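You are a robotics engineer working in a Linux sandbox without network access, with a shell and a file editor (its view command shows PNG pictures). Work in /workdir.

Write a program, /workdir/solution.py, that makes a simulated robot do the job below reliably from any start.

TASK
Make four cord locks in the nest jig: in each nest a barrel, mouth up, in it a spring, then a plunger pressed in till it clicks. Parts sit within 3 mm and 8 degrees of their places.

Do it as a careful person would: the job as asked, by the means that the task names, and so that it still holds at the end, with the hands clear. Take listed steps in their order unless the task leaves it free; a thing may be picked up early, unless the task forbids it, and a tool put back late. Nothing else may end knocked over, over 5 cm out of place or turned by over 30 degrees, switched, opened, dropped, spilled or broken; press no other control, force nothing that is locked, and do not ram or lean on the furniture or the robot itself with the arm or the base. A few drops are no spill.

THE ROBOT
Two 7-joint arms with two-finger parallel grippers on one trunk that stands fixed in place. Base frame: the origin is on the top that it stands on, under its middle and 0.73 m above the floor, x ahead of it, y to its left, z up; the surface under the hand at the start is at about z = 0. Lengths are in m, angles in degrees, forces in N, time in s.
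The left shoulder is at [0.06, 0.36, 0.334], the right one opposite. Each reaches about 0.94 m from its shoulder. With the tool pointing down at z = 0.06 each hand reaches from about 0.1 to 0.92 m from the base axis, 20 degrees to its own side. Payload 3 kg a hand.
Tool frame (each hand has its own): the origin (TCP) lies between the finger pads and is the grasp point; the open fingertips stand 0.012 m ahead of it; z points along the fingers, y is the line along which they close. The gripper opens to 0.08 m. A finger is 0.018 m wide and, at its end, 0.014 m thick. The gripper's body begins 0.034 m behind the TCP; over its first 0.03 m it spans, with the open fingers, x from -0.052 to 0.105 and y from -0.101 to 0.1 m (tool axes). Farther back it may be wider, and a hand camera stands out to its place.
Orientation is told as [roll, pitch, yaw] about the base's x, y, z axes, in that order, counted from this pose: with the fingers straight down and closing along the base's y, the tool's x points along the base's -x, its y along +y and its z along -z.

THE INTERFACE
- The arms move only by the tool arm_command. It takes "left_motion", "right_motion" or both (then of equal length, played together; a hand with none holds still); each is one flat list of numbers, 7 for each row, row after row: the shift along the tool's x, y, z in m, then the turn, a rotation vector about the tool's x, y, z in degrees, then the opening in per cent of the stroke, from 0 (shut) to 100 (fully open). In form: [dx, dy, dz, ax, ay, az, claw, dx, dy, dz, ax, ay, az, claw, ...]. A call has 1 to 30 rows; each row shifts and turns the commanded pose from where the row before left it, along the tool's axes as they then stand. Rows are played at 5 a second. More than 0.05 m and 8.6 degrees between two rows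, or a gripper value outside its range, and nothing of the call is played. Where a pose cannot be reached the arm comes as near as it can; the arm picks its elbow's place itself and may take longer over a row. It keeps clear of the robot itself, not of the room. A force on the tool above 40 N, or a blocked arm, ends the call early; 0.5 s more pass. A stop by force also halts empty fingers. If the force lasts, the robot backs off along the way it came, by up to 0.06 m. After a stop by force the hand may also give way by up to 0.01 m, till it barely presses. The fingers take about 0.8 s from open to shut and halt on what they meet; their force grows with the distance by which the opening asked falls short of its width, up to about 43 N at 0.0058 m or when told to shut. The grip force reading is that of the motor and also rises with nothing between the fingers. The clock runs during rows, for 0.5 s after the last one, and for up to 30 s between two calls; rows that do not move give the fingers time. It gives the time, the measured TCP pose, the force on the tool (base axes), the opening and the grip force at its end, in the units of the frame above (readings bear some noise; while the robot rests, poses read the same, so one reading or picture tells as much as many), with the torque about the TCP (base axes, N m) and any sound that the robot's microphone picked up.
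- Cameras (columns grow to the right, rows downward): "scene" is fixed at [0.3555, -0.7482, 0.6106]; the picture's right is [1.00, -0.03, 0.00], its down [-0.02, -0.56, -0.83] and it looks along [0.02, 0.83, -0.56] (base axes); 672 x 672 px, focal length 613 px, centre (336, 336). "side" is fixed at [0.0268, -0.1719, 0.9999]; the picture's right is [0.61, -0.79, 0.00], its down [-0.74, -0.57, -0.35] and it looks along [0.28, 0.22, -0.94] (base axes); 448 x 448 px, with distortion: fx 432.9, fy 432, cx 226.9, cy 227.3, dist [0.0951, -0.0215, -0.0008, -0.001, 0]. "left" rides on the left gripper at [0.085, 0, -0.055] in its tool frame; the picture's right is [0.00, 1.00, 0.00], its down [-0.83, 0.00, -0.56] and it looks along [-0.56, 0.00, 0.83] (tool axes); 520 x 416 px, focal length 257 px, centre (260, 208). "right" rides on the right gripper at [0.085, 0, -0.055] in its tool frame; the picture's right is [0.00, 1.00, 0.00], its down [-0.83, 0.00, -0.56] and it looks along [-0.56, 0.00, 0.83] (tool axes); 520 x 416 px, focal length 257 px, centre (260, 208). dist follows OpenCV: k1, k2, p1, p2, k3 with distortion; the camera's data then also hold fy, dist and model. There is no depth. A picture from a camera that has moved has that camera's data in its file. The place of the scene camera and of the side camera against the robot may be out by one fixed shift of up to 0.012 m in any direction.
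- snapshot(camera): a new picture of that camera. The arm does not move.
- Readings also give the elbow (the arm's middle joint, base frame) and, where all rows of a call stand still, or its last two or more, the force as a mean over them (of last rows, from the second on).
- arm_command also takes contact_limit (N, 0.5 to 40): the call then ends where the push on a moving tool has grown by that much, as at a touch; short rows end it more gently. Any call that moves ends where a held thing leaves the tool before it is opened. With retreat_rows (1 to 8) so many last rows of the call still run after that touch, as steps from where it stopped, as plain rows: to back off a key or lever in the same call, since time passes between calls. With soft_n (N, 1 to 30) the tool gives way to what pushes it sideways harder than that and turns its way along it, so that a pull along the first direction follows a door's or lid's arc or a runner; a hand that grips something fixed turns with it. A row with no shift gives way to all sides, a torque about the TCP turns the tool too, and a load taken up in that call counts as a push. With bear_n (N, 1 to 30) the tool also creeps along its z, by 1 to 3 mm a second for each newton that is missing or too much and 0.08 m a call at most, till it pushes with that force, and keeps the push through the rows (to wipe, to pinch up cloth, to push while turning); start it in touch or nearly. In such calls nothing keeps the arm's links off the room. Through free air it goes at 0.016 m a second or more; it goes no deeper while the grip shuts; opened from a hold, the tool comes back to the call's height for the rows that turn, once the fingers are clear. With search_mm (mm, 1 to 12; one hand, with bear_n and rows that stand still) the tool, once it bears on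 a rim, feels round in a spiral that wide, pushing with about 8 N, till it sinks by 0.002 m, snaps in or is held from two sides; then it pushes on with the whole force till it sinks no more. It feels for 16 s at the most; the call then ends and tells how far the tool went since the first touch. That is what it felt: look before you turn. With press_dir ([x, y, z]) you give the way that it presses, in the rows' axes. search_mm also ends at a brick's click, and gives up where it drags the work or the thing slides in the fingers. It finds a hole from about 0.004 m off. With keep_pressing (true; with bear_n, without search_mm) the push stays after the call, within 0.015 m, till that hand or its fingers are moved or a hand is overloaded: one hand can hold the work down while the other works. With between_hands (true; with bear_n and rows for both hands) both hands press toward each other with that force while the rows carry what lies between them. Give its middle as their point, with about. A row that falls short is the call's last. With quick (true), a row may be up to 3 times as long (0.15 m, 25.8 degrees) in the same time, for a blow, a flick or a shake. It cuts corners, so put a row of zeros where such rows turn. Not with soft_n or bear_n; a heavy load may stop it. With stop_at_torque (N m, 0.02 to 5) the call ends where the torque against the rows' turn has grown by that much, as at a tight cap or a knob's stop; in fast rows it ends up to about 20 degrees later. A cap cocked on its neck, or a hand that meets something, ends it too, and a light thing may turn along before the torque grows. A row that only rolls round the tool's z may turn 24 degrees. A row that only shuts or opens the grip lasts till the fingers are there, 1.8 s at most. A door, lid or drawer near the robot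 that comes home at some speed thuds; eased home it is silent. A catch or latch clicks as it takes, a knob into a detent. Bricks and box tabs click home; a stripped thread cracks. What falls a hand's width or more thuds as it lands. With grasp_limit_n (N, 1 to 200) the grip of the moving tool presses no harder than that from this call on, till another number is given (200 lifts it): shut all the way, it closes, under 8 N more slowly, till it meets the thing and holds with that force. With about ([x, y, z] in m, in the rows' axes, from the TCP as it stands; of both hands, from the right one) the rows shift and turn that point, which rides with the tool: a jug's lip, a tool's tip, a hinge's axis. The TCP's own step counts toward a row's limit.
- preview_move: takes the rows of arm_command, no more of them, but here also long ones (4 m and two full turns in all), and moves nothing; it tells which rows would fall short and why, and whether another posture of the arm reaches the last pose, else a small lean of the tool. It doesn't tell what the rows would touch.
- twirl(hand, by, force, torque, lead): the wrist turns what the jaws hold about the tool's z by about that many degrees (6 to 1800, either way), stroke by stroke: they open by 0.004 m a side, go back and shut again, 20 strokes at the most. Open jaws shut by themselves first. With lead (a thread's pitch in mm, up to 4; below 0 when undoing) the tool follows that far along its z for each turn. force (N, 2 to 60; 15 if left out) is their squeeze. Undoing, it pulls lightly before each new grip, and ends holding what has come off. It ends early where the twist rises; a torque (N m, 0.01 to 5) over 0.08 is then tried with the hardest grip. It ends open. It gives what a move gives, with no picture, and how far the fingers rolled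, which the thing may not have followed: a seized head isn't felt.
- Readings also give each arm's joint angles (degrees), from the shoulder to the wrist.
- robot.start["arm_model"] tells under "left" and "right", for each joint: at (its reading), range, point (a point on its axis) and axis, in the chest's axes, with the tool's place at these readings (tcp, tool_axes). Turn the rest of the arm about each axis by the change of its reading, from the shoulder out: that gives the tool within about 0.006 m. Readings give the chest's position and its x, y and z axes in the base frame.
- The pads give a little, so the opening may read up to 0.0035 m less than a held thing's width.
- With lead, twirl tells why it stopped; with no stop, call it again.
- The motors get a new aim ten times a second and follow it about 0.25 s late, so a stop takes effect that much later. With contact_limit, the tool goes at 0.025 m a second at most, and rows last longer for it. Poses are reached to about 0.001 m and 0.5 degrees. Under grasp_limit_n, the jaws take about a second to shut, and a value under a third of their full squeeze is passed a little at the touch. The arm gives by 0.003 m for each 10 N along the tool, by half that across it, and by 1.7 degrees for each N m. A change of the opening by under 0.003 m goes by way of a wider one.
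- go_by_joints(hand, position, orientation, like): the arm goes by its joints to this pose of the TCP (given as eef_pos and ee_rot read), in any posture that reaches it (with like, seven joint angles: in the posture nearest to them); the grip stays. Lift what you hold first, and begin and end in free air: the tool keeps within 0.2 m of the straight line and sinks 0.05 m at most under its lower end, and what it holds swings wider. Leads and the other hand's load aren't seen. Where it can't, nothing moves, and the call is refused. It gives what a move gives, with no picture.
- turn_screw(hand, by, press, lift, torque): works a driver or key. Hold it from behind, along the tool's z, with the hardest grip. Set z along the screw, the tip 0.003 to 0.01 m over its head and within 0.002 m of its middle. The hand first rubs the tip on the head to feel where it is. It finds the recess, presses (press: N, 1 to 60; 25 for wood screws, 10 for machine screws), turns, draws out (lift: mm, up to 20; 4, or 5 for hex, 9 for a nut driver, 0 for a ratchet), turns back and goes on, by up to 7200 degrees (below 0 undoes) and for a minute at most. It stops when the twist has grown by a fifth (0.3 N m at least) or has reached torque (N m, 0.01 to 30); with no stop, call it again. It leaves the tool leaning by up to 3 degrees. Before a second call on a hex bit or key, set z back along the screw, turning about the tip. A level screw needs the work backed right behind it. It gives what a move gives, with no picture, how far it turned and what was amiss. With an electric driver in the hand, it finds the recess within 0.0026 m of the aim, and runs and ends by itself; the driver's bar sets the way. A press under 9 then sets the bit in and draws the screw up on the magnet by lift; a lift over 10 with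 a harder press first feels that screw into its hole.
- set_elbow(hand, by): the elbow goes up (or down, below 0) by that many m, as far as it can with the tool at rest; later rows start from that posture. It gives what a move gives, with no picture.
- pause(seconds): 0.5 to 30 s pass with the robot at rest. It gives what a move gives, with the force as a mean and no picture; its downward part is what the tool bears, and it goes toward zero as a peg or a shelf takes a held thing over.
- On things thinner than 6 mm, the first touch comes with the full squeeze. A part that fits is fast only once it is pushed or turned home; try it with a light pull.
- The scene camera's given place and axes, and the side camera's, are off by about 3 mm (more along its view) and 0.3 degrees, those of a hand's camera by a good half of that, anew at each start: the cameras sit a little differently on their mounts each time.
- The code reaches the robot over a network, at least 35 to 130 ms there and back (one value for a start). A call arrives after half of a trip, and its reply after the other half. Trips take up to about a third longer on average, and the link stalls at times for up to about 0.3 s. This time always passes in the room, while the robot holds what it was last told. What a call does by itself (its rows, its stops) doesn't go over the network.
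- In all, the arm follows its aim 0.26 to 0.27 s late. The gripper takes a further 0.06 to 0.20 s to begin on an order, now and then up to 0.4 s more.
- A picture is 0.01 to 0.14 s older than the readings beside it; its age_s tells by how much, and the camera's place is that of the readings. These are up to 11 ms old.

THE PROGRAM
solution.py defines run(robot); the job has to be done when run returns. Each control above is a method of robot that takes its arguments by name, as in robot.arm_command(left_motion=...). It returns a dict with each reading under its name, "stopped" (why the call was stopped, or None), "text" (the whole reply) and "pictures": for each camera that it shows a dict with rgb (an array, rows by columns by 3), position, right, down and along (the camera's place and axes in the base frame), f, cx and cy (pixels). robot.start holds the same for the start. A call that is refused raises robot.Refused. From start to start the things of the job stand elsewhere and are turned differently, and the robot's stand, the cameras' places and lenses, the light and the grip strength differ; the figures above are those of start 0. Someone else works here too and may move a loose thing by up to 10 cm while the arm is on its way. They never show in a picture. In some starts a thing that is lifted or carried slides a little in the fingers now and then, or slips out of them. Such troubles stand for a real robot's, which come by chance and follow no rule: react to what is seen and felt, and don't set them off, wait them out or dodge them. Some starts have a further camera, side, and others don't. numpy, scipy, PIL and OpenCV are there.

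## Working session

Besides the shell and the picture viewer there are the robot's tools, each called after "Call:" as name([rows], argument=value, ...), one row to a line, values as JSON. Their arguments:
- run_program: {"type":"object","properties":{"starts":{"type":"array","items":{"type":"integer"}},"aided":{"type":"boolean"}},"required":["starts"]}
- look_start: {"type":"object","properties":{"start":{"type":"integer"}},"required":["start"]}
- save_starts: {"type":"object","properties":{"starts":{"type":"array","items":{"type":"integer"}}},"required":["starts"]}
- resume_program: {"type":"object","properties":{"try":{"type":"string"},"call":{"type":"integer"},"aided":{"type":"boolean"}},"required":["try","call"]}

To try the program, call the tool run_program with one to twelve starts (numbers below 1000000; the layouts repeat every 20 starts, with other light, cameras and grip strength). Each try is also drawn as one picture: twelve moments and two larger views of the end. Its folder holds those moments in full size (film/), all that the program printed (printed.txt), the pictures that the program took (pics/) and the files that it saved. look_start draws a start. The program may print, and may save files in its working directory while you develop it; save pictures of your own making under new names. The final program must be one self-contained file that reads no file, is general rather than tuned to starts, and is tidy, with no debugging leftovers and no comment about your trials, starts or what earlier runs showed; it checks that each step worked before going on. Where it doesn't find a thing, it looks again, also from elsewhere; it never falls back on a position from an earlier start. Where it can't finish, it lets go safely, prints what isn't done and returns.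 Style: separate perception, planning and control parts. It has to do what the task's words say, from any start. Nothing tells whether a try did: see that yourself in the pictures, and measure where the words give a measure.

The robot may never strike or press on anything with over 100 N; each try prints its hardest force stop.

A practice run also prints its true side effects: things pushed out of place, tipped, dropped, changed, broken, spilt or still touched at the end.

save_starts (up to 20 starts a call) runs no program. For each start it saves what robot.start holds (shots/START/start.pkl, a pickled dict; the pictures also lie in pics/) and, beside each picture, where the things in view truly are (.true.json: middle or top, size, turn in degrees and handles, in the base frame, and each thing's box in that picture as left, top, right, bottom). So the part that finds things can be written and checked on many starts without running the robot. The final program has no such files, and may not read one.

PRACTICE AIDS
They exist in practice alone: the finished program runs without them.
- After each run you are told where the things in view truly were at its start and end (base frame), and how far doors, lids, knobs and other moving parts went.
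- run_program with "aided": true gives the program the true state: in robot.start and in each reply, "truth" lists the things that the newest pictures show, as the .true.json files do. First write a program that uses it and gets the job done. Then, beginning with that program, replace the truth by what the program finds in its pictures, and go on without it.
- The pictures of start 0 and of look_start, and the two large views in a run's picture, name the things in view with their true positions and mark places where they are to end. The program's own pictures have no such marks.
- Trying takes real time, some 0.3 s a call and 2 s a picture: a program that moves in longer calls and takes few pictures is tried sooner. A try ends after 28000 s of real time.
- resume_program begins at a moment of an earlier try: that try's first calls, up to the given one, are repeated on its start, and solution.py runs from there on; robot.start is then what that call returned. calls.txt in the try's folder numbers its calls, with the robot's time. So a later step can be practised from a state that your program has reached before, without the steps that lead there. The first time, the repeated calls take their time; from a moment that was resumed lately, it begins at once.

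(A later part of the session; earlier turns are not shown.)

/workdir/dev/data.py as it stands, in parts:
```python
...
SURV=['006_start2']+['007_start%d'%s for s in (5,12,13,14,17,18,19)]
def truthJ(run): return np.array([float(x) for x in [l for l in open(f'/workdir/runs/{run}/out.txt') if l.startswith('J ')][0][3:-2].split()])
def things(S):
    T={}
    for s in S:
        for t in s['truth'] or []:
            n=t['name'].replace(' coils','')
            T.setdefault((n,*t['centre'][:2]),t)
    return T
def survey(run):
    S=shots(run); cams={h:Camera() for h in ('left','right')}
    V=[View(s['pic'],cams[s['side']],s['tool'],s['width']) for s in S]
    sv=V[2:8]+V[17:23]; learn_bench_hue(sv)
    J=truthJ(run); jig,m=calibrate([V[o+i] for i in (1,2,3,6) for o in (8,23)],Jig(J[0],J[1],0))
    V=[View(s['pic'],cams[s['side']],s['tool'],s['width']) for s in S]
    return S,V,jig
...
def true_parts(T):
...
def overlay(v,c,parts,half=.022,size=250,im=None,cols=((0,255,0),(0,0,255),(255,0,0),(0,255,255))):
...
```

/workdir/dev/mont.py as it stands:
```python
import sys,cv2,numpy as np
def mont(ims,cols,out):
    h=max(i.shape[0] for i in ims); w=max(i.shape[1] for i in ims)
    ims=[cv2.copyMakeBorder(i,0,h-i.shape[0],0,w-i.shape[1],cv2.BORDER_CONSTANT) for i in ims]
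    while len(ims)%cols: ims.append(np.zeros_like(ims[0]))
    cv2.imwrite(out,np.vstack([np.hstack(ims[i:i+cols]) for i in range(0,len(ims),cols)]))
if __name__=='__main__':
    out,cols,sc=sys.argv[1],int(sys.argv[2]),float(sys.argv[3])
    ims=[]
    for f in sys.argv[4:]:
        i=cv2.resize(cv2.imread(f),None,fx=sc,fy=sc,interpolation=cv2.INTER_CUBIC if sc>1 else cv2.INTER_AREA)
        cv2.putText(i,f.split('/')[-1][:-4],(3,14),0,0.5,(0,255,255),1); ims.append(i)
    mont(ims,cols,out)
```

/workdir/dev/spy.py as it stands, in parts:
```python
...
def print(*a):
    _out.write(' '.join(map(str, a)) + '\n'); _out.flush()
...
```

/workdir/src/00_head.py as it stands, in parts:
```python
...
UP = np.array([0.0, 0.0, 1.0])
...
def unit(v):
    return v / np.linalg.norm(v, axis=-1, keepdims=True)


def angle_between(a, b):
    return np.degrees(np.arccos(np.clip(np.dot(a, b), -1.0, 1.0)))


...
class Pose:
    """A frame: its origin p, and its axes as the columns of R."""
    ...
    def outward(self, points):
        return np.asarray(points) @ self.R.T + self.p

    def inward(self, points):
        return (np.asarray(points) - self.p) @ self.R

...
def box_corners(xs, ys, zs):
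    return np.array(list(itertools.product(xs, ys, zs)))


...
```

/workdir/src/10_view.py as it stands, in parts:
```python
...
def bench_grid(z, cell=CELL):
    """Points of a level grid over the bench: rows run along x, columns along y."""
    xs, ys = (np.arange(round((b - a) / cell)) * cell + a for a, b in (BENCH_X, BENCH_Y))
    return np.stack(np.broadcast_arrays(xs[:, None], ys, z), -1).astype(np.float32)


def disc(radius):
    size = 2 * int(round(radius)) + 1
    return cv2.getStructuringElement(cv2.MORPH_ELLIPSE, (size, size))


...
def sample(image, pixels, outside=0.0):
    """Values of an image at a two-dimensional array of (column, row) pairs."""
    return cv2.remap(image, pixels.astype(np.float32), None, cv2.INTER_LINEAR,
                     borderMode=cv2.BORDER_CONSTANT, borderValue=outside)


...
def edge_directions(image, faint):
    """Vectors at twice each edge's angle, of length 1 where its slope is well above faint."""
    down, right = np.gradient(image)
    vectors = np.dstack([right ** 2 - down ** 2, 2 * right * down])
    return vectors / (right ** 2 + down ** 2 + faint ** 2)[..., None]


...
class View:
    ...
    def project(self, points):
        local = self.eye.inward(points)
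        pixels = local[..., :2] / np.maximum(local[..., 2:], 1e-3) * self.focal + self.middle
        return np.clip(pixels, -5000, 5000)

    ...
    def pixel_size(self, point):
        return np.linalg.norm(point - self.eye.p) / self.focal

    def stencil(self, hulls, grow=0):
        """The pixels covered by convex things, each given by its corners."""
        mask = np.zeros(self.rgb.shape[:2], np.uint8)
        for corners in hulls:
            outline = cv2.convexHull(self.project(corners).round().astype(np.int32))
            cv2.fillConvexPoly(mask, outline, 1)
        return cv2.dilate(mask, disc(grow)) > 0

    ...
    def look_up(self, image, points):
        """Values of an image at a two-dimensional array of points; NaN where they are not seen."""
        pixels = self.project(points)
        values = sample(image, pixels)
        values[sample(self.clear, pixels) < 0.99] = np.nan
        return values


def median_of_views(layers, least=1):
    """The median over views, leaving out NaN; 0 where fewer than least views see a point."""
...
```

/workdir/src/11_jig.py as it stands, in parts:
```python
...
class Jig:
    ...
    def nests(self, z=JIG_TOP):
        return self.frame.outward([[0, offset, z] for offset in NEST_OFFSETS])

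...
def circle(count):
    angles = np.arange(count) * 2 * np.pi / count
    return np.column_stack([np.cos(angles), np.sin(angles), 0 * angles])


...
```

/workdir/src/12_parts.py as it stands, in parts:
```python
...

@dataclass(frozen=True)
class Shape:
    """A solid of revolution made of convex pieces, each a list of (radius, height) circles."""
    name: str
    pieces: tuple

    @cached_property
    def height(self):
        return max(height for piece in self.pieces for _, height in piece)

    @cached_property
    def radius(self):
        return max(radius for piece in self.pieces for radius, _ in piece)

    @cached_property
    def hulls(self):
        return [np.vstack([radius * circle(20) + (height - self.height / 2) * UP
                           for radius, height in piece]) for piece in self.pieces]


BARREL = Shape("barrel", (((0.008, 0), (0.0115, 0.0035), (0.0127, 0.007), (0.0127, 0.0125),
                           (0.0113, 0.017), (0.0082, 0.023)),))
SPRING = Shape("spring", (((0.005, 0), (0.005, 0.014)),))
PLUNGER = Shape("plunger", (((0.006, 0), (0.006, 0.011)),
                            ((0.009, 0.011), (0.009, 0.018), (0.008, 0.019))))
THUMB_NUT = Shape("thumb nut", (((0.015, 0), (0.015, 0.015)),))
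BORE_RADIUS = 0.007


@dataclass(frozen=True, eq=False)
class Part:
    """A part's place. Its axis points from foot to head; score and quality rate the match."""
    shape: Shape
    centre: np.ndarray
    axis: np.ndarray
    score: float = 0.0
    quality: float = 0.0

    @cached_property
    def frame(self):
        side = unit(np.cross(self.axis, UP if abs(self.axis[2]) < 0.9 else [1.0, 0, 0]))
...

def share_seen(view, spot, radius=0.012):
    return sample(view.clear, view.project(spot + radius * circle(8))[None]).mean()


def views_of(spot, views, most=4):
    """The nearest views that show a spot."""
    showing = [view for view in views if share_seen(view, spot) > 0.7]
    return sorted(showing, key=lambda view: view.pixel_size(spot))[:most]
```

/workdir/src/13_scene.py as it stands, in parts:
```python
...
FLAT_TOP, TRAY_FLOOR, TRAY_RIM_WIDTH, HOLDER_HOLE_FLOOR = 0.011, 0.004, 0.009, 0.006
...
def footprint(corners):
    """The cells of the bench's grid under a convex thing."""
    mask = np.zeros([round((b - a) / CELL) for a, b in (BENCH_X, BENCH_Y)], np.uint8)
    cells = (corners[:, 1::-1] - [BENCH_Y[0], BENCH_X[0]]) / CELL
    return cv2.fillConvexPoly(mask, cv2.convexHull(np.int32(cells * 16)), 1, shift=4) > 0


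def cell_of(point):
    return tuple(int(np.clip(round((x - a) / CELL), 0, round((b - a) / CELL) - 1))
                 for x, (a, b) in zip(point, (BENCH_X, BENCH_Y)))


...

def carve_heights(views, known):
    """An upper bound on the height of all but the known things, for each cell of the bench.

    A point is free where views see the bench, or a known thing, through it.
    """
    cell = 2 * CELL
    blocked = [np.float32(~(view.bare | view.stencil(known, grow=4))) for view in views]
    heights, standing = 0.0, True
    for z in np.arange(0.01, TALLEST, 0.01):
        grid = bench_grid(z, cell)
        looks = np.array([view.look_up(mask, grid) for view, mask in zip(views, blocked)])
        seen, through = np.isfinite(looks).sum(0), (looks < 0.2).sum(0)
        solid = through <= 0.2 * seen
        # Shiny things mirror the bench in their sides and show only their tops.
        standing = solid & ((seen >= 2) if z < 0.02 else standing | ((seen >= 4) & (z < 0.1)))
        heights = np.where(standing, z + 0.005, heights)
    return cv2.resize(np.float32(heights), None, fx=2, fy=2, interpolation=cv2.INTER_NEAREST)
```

View /workdir/v/a.png

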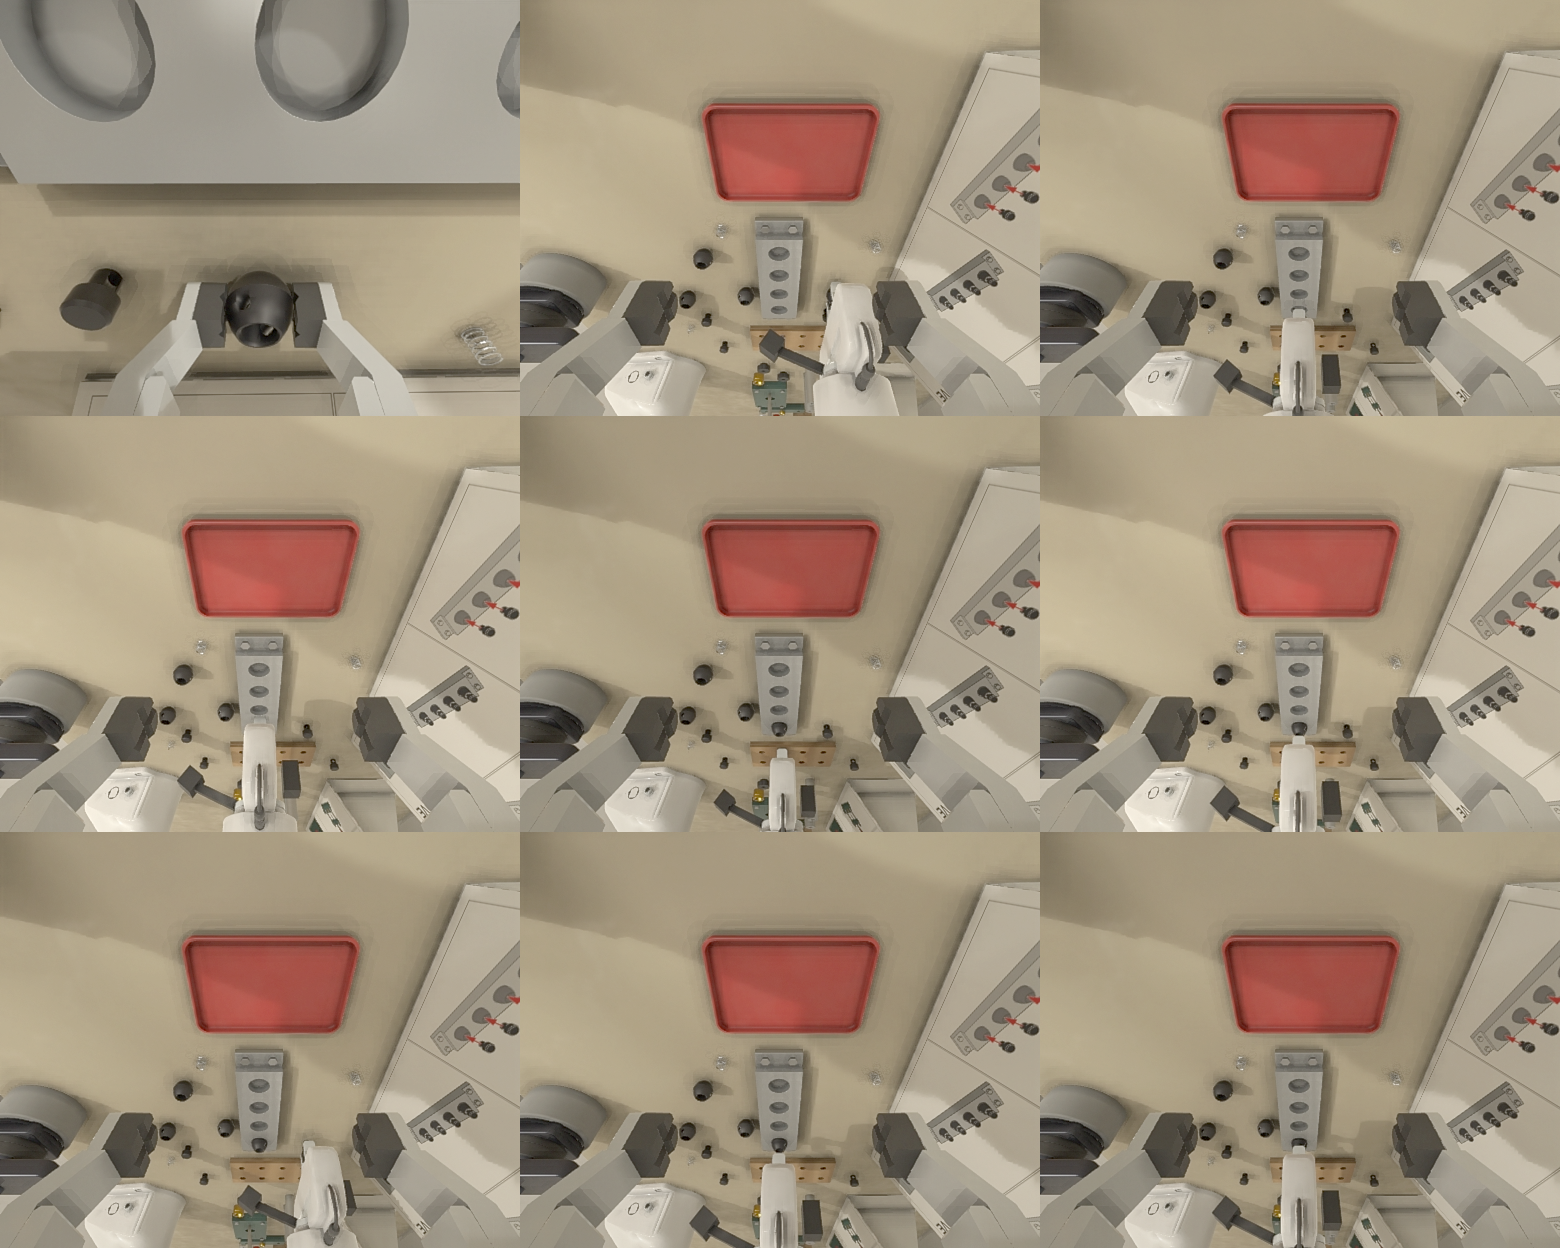

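```bash
cd /workdir && python3 - <<'EOF'
p='/workdir/src/12_parts.py'; s=open(p).read()
s=s[:s.index('@dataclass(frozen=True)\nclass Shape')]+'''@dataclass(frozen=True)
class Shape:
    """A solid of revolution made of convex pieces, each a list of (radius, height) circles."""
    name: str
    pieces: tuple

    @cached_property
    def height(self):
        return self.pieces[-1][-1][1]

    @cached_property
    def radius(self):
        return max(radius for piece in self.pieces for radius, _ in piece)

    @cached_property
    def hulls(self):
        return [np.vstack([radius * RING + (height - self.height / 2) * UP
                           for radius, height in piece]) for piece in self.pieces]


RING = circle(20)
BARREL = Shape("barrel", (((0.008, 0), (0.0115, 0.0035), (0.0127, 0.007), (0.0127, 0.0125),
                           (0.0113, 0.017), (0.0082, 0.023)),))
SPRING = Shape("spring", (((0.005, 0), (0.005, 0.014)),))
PLUNGER = Shape("plunger", (((0.0048, 0), (0.0058, 0.0015), (0.0058, 0.011)),
                            ((0.009, 0.011), (0.009, 0.018), (0.008, 0.019))))
THUMB_NUT = Shape("thumb nut", (((0.015, 0), (0.015, 0.015)),))
BORE_RADIUS = 0.007


@dataclass(frozen=True, eq=False)
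class Part:
    """A part's place. Its axis points from foot to head; score and quality rate the match."""
    shape: Shape
    centre: np.ndarray
    axis: np.ndarray
    score: float = 0.0
    quality: float = 0.0

    @staticmethod
    def standing(shape, foot):
        return Part(shape, foot + shape.height / 2 * UP, UP)

    @cached_property
    def frame(self):
        side = unit(np.cross(self.axis, UP if abs(self.axis[2]) < 0.9 else [1.0, 0, 0]))
        return Pose(self.centre, np.column_stack([side, np.cross(self.axis, side), self.axis]))

    @cached_property
    def hulls(self):
        return [self.frame.outward(hull) for hull in self.shape.hulls]

    @property
    def points(self):
        return np.vstack(self.hulls)

    @property
    def tilt(self):
        return angle_between(self.axis, UP)

    def at(self, height):
        """The point of the axis at a height above the part's foot."""
        return self.centre + (height - self.shape.height / 2) * self.axis

    def faces(self, eye):
        """The outlines that show from a point, as sets of corners, the farthest first."""
        ahead = (eye - self.centre) @ self.axis > 0
        if self.shape is BARREL:
            mouth = self.frame.outward(BORE_RADIUS * RING + BARREL.height / 2 * UP)
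            return self.hulls + ([mouth] if (eye - mouth[0]) @ self.axis > 0 else [])
        return [face for hull in self.hulls[::1 if ahead else -1]
                for face in (hull, hull[-len(RING):] if ahead else hull[:len(RING)])]


def direction(tilt, heading):
    tilt, heading = np.radians([tilt, heading])
    return np.array([np.sin(tilt) * np.cos(heading), np.sin(tilt) * np.sin(heading), np.cos(tilt)])


RESTING_AXES = [UP, -UP] + [direction(90, heading) for heading in range(0, 360, 45)]
SLANTED_AXES = [direction(tilt, heading) for tilt in (30, 60, 135) for heading in range(20, 360, 45)]


class Patch:
    """The evidence in one view round one spot, against which outlines are matched."""

    def __init__(self, view, spot, ignore):
        self.view, self.eye = view, view.eye
        self.pixel = self.eye.inward(spot)[2] / view.focal
        half = int(0.036 / self.pixel)
        self.corner = view.project(spot).round() - half
        steps = np.arange(2 * half + 1)
        self.pixels = np.dstack(np.meshgrid(steps, steps)) + self.corner
        self.usable = sample(view.clear * ~view.stencil(ignore, grow=2), self.pixels)

    def cut(self, image):
        return sample(image, self.pixels) * self.usable

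    @cached_property
    def edges(self):
        return self.cut(self.view.outflow) * np.float32(W_FLOW / self.pixel)

    @cached_property
    def plastic(self):
        return self.cut(self.view.plastic) + self.edges

    @cached_property
    def bore(self):
        return 0.5 * (self.cut(self.view.bore) + self.edges)

    @cached_property
    def grain(self):
        return [self.cut(layer) * np.float32(W_GRAIN / self.pixel) for layer in cv2.split(self.view.grain)]

    @cached_property
    def wire(self):
        return self.cut(self.view.wire)

    def covers(self, faces, centre):
        """The share of each pixel that each face covers, with the centre's picture in the middle."""
        fine, middle = 4, self.view.project(centre)
        outlines = [self.view.project(face) - middle for face in faces]
        half = int(np.abs(np.vstack(outlines)).max()) + 3
        for outline in outlines:
            canvas = np.zeros(((2 * half + 1) * fine,) * 2, np.uint8)
            corners = np.round(((outline + half + 0.5) * fine - 0.5) * 16).astype(np.int32)
            cv2.fillConvexPoly(canvas, cv2.convexHull(corners), 255, shift=4)
            yield cv2.resize(canvas, (2 * half + 1,) * 2, interpolation=cv2.INTER_AREA) / np.float32(255)

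    def scores(self, part):
        """The evidence (m2) that a part covers, for each pixel as its centre; and its seen area."""
        covers = list(self.covers(part.faces(self.eye.p), part.centre))
        outline = np.max(covers, 0)
        if part.shape is SPRING:
            terms = [(self.wire, outline)]
        else:
            drawing = np.zeros_like(outline)
            for shade, cover in zip((1, 2, -1, 1), covers):
                drawing += cover * (shade - drawing)
            terms = [(self.plastic, outline), *zip(self.grain, cv2.split(edge_directions(drawing, 0.3)))]
            terms += [(self.bore, mouth) for mouth in covers[1:] if part.shape is BARREL]
        scores = sum(cv2.filter2D(evidence, -1, template, borderType=cv2.BORDER_CONSTANT)
                     for evidence, template in terms)
        middle = self.view.project(part.centre) - self.corner
        seen = (cv2.getRectSubPix(self.usable, outline.shape, middle.tolist()) * outline).sum()
        return scores * self.pixel ** 2, seen * self.pixel ** 2


W_FLOW, W_GRAIN = 0.003, 0.001


class Matcher:
    """Fits parts to what several views show round one spot."""
    LATTICE = box_corners(*[np.linspace(-1, 1, 7)] * 3)

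    def __init__(self, views, spot, ground=None, others=()):
        ignore = [hull for other in others for hull in other.hulls]
        self.spot, self.ground = spot, ground
        self.patches = [Patch(view, spot, ignore) for view in views]
        self.weights = np.array([1 / patch.pixel for patch in self.patches])
        self.weights /= self.weights.sum()

    def place(self, part, reach):
        """Shifts a part, by about reach at most, to where it matches best and rests on the ground."""
        maps, areas = zip(*(patch.scores(part) for patch in self.patches))
        centre, limits = part.centre, (-1, 1)
        for zoom in (1, 4, 16):
            if self.ground and zoom < 16:
                limits = self.ground.resting_heights(replace(part, centre=centre))
            trials = np.r_[centre[:2], np.clip(centre[2], *limits)] + self.LATTICE * reach / zoom
            trials[:, 2] = np.clip(trials[:, 2], *limits)
            scores = self.weights @ [
                cv2.remap(scores, np.float32(patch.view.project(trials[None]) - patch.corner), None,
                          cv2.INTER_LANCZOS4)[0] for patch, scores in zip(self.patches, maps)]
            centre = trials[scores.argmax()]
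        area = max(self.weights @ areas, part.shape.radius ** 2)
        return Part(part.shape, centre, part.axis, scores.max(), scores.max() / area)

    def best(self, shapes, axes, centre=None, reach=0.006):
        centre = self.spot if centre is None else centre
        return max((self.place(Part(shape, centre, axis), reach) for shape in shapes for axis in axes),
                   key=lambda part: part.score)

    def refine(self, part):
        """Turns and shifts a part to the nearest best match."""
        part = self.place(part, 0.002)
        for step in np.radians([16, 10, 6, 3]):
            axes = unit(part.axis + step * circle(5) @ part.frame.R.T)
            part = max(part, self.best([part.shape], axes, part.centre, 0.002), key=lambda p: p.score)
        return part


'''+s[s.index('def share_seen'):]
open(p,'w').write(s)

p='/workdir/src/13_scene.py'; s=open(p).read()
s=s[:s.index('def cell_of')]+'''def cells_of(points, shape):
    """Indices into an array over the bench's grid."""
    cells = np.round((np.asarray(points)[..., :2] - [BENCH_X[0], BENCH_Y[0]]) / CELL).astype(int)
    return np.clip(cells[..., 0], 0, shape[0] - 1), np.clip(cells[..., 1], 0, shape[1] - 1)


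def find_flats(views):
    """The corners of the red tray and of the wooden holder, by name."""
    grid = bench_grid(FLAT_TOP - 0.003)
    blue, red = median_of_views([view.look_up(view.hue, grid) for view in views], 2).transpose(2, 0, 1)
    flats = {}
    for name, mask in (("tray", red > 0.4), ("holder", (red > 0.1) & (blue < -0.11))):
        labels, count = ndimage.label(cv2.morphologyEx(np.uint8(mask), cv2.MORPH_OPEN, disc(3)))
        for label in range(1, count + 1):
            box = cv2.minAreaRect(grid[labels == label][:, :2].copy())
            if 0.07 < min(box[1]) < 0.125 and 0.13 < max(box[1]) < 0.185:
                flats[name] = np.array([[*xy, z] for xy in cv2.boxPoints(box) for z in (0, FLAT_TOP)])
    return flats


class Ground:
    """The surfaces on which parts rest: the bench, the jig, the tray and the holder."""

    def __init__(self, jig, flats):
        self.jig, self.flats = jig, flats
        flanges, block = (footprint(hull) for hull in jig.hulls())
        self.heights = np.zeros(block.shape, np.float32)
        for corners in flats.values():
            self.heights[footprint(corners)] = FLAT_TOP
        if "tray" in flats:
            floor = cv2.erode(np.uint8(footprint(flats["tray"])), disc(TRAY_RIM_WIDTH / CELL))
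            self.heights[floor > 0] = TRAY_FLOOR
        self.heights[flanges], self.heights[block] = JIG_FLANGE_TOP, JIG_TOP
        for nest in jig.nests():
            self.heights[footprint(nest + (NEST_RADIUS - CELL) * RING)] = NEST_FLOOR
        hollowed = np.where(flanges & ~block, np.float32(0.003), self.heights)
        if "holder" in flats:
            hollowed[footprint(flats["holder"])] = HOLDER_HOLE_FLOOR
        self.bounds = cv2.erode(hollowed, disc(3)), cv2.dilate(self.heights, disc(1))

    @property
    def hulls(self):
        return self.jig.hulls() + list(self.flats.values())

    def resting_heights(self, part):
        """The lowest and the highest that a part's centre can be when it rests where it is."""
        points = part.points
        cells = cells_of(points, self.heights.shape)
        return [part.centre[2] + (bound[cells] - points[:, 2]).max() for bound in self.bounds]


'''+s[s.index('def carve_heights'):]
open(p,'w').write(s)
EOF
cat > dev/t9.py <<'EOF'
from data import *
import data
cases=[]
for run in SURV:
    S,V,jig=survey(run); P=true_parts(things(S).values()); J=truthJ(run); off=np.array([jig.x-J[0],jig.y-J[1],0])
    G=Ground(jig,find_flats(V[2:8]+V[17:23])); print(run,list(G.flats))
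    for sh,c,t in P:
        if sh is PLUNGER:
            vs=views_of(c,V[2:],5)
            if vs[0].pixel_size(c)<.0009 or t['tilt']: cases.append((run,vs,c+off,t,G,[Part(s,cc+off,UP) for s,cc,_ in P if cc is not c]))
for data.W_FLOW,data.W_GRAIN in ((.004,0),(.003,.001),(.002,.002),(0.001,.004)):
    print(data.W_FLOW,data.W_GRAIN); R=[]; t0=time.time()
    for run,vs,c,t,G,oth in cases:
        sh=PLUNGER; M=Matcher(vs,c,G,oth)
        u=M.best([sh],[UP]); d=M.best([sh],[-UP]); l=M.best([sh],RESTING_AXES[2:]); b=M.refine(M.best([sh],RESTING_AXES+SLANTED_AXES))
        o=[round(float(M.best([x],RESTING_AXES).score/b.score),2) for x in (BARREL,)]
        if t['tilt']==0: R.append([*abs((u.centre-c)*1e3),u.score/b.score,d.score/u.score,l.score/u.score,b.tilt])
        if t['tilt'] or b.tilt>15 or u.score<.9*b.score: print('  ',run,'px%.2f'%(M.patches[0].pixel*1e3),((b.centre-c)*1e3).round(1),'q%.2f'%b.quality,'up/down/lying %.2f %.2f %.2f'%(u.score/b.score,d.score/b.score,l.score/b.score),'tilt %.0f'%b.tilt,b.axis.round(2),t.get('tilt',''),o)
    print(np.mean(R,0).round(2),np.max(R,0).round(2),(time.time()-t0)/len(cases))
EOF
python3 dev/t9.py
```

```text
006_start2 ['tray', 'holder']
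007_start5 ['tray', 'holder']
007_start12 ['tray', 'holder']
007_start13 ['tray', 'holder']
007_start14 ['tray', 'holder']
007_start17 ['tray', 'holder']
007_start18 ['tray', 'holder']
007_start19 ['tray', 'holder']
0.004 0
   007_start5 px0.48 [ 1.7 -1.   0.6] q1.13 up/down/lying 0.98 0.86 0.84 tilt 27 [-0.41  0.21  0.89] 0 [0.36]
   007_start5 px0.55 [-0.1 -2.3  0.6] q1.03 up/down/lying 0.96 0.61 0.81 tilt 31 [-0.26  0.45  0.86] 0 [0.59]
   007_start5 px0.50 [ 0.5 -0.4  0. ] q1.30 up/down/lying 0.86 1.00 0.85 tilt 176 [ 0.07  0.01 -1.  ] 180 [0.53]
   007_start13 px0.53 [ 2.  -1.   0.4] q1.05 up/down/lying 0.98 0.73 0.80 tilt 16 [-0.26  0.08  0.96] 0 [0.25]
   007_start14 px1.10 [ 1.1 -1.2  0.3] q1.31 up/down/lying 0.86 0.99 0.99 tilt 174 [-0.1  -0.04 -0.99] 180 [0.56]
   007_start17 px0.45 [-3.7 -0.8 -2. ] q1.16 up/down/lying 0.91 0.89 0.97 tilt 60 [-0.76  0.41  0.5 ] 30 [1.38]
   007_start18 px0.50 [1.5 1.9 1.3] q1.15 up/down/lying 0.87 0.83 0.96 tilt 42 [ 0.1  -0.66  0.74] 90 [0.79]
   007_start19 px0.35 [-0.6 -3.1  0.4] q1.14 up/down/lying 1.01 0.94 0.83 tilt 39 [0.25 0.58 0.78] 0 [0.31]
[0.54 0.29 0.5  0.99 0.81 0.81 9.13] [ 1.    0.75  0.5   1.01  0.94  0.9  39.14] 1.5556613206863403
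0.003 0.001
   007_start5 px0.55 [ 0.5 -0.7  0.4] q1.16 up/down/lying 0.98 0.63 0.73 tilt 16 [-0.26  0.08  0.96] 0 [0.54]
   007_start5 px0.50 [ 0.3  0.  -0.1] q1.58 up/down/lying 0.81 1.00 0.75 tilt 177 [ 0.05 -0.02 -1.  ] 180 [0.47]
   007_start14 px1.10 [ 0.8 -1.3  0. ] q1.50 up/down/lying 0.81 1.00 0.89 tilt 176 [-0.03 -0.06 -1.  ] 180 [0.55]
   007_start17 px0.45 [-3.7 -0.7 -2.1] q1.21 up/down/lying 0.97 0.90 0.97 tilt 66 [-0.81  0.41  0.41] 30 [1.42]
   007_start18 px0.50 [0.9 1.1 0.4] q1.37 up/down/lying 0.84 0.76 0.92 tilt 93 [-0.15 -0.99 -0.05] 90 [0.73]
[0.48 0.27 0.5  0.98 0.79 0.74 6.05] [ 1.12  0.63  0.5   0.99  0.89  0.83 15.6 ] 1.4938255416022406
0.002 0.002
   007_start5 px0.50 [ 0.   0.3 -0.5] q1.90 up/down/lying 0.76 1.00 0.67 tilt 180 [-0. -0. -1.] 180 [0.42]
   007_start14 px1.10 [-0.4 -0.7  0.6] q1.77 up/down/lying 0.78 0.99 0.80 tilt 171 [ 0.11 -0.1  -0.99] 180 [0.54]
   007_start17 px0.45 [-0.1  0.5 -0.4] q1.43 up/down/lying 0.89 0.81 0.85 tilt 33 [0.44 0.31 0.84] 30 [1.28]
   007_start18 px0.50 [0.9 1.  0.4] q1.53 up/down/lying 0.80 0.70 0.88 tilt 93 [-0.15 -0.99 -0.05] 90 [0.69]
[0.45 0.22 0.5  0.97 0.78 0.67 6.14] [ 1.25  0.63  0.5   0.99  0.85  0.78 13.27] 1.541479574309455
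0.001 0.004
   007_start5 px0.50 [-0.1  0.4 -0.5] q2.62 up/down/lying 0.70 1.00 0.57 tilt 180 [-0. -0. -1.] 180 [0.41]
   007_start14 px1.10 [-1.  -0.6  0.3] q2.29 up/down/lying 0.74 0.97 0.69 tilt 174 [ 0.06 -0.09 -0.99] 180 [0.55]
   007_start17 px0.45 [ 0.   0.5 -0.4] q1.86 up/down/lying 0.84 0.70 0.73 tilt 33 [0.44 0.31 0.84] 30 [1.19]
   007_start18 px0.50 [0.5 0.7 0.1] q1.98 up/down/lying 0.75 0.63 0.82 tilt 91 [-0.2  -0.98 -0.01] 90 [0.63]
[0.43 0.28 0.5  0.96 0.76 0.6  6.28] [ 1.25  0.63  0.5   0.99  0.83  0.72 13.27] 1.578943716155158
```

```bash
cd /workdir && cat > dev/t15.py <<'EOF'
from data import *
import data
data.W_FLOW,data.W_GRAIN=0.001,.004
from scipy.optimize import minimize
kind=sys.argv[1]
cases=[]
for run in SURV:
    S,V,jig=survey(run); P=true_parts(things(S).values()); J=truthJ(run); off=np.array([jig.x-J[0],jig.y-J[1],0])
    G=Ground(jig,{})
    for sh,c,t in P:
        if sh.name.startswith(kind) and c[2]<.013 and t.get('tilt',0) in (0,180):
            vs=views_of(c,V[2:],5)
            if vs[0].pixel_size(c)<(.00055 if kind!='thumb' else 1): 
                M=Matcher(vs,c+off,G,[Part(s,cc+off,UP) for s,cc,_ in P if cc is not c]); M.best([sh],[UP])
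                cases.append((M,UP if not t.get('tilt') else -UP))
    for v in V:
        for k in ('raw_hue','grain','tone','darkness','plastic','bore','outflow','grey','coldness','clear'): v.__dict__.pop(k,None)
print(len(cases))
def mk(x):
    x=x/1000
    if kind=='barrel':
        data.BORE_RADIUS=x[-1]; data.BARREL=Shape('barrel',(tuple(zip(x[:-1],(0,.003,.007,.011,.015,.019,.023))),)); return data.BARREL
    if kind=='thumb': return Shape('thumb',(((x[0],0),(x[0],x[1])),((x[2],x[1]),(x[2],x[3]))))
    return Shape('plunger',(((x[0],0),(x[1],.0015),(x[1],x[2])),((x[3],x[2]),(x[3],x[4]),(x[5],.019))))
x=np.array({'barrel':[8,11,12.7,12.8,12,10.3,8.2,7],'plunger':[4.8,5.8,11,9,18,8],'thumb':[15,8,15,15.]}[kind])
def f(x):
    sh=mk(x); return np.mean([M.best([sh],[a],reach=.002).score for M,a in cases])*1e6
b=f(x)
for st in (1,1,.5,.5,.25,.25):
    for i in range(len(x)):
        for s in (st,-st):
            while True:
                y=x.copy(); y[i]+=s; c=f(y)
                if c>b: x,b=y,c
                else: break
print(kind,x,b)
sh=mk(x)
mont([overlay(p.view,M.spot,[M.best([sh],[a],reach=.002)],.02,200) for M,a in cases[:4] for p in M.patches[::4]],8,f'v/{kind}.png')
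EOF
export OMP_NUM_THREADS=1; (timeout 550 python3 dev/t15.py barrel & (timeout 550 python3 dev/t15.py plunger; python3 dev/t15.py thumb); wait); python3 dev/mont.py v/a.png 1 1 v/barrel.png v/plunger.png v/thumb.png
```

```text
2
plunger [ 4.55  5.55 13.    8.75 19.25  8.  ] 868.9349859459737
2
barrel [ 9.   10.   10.7  13.05 11.   10.05  7.95  7.  ] 1277.4769716365568
14
thumb [17.5  4.  14.  14.5] 1643.1680555069424
```

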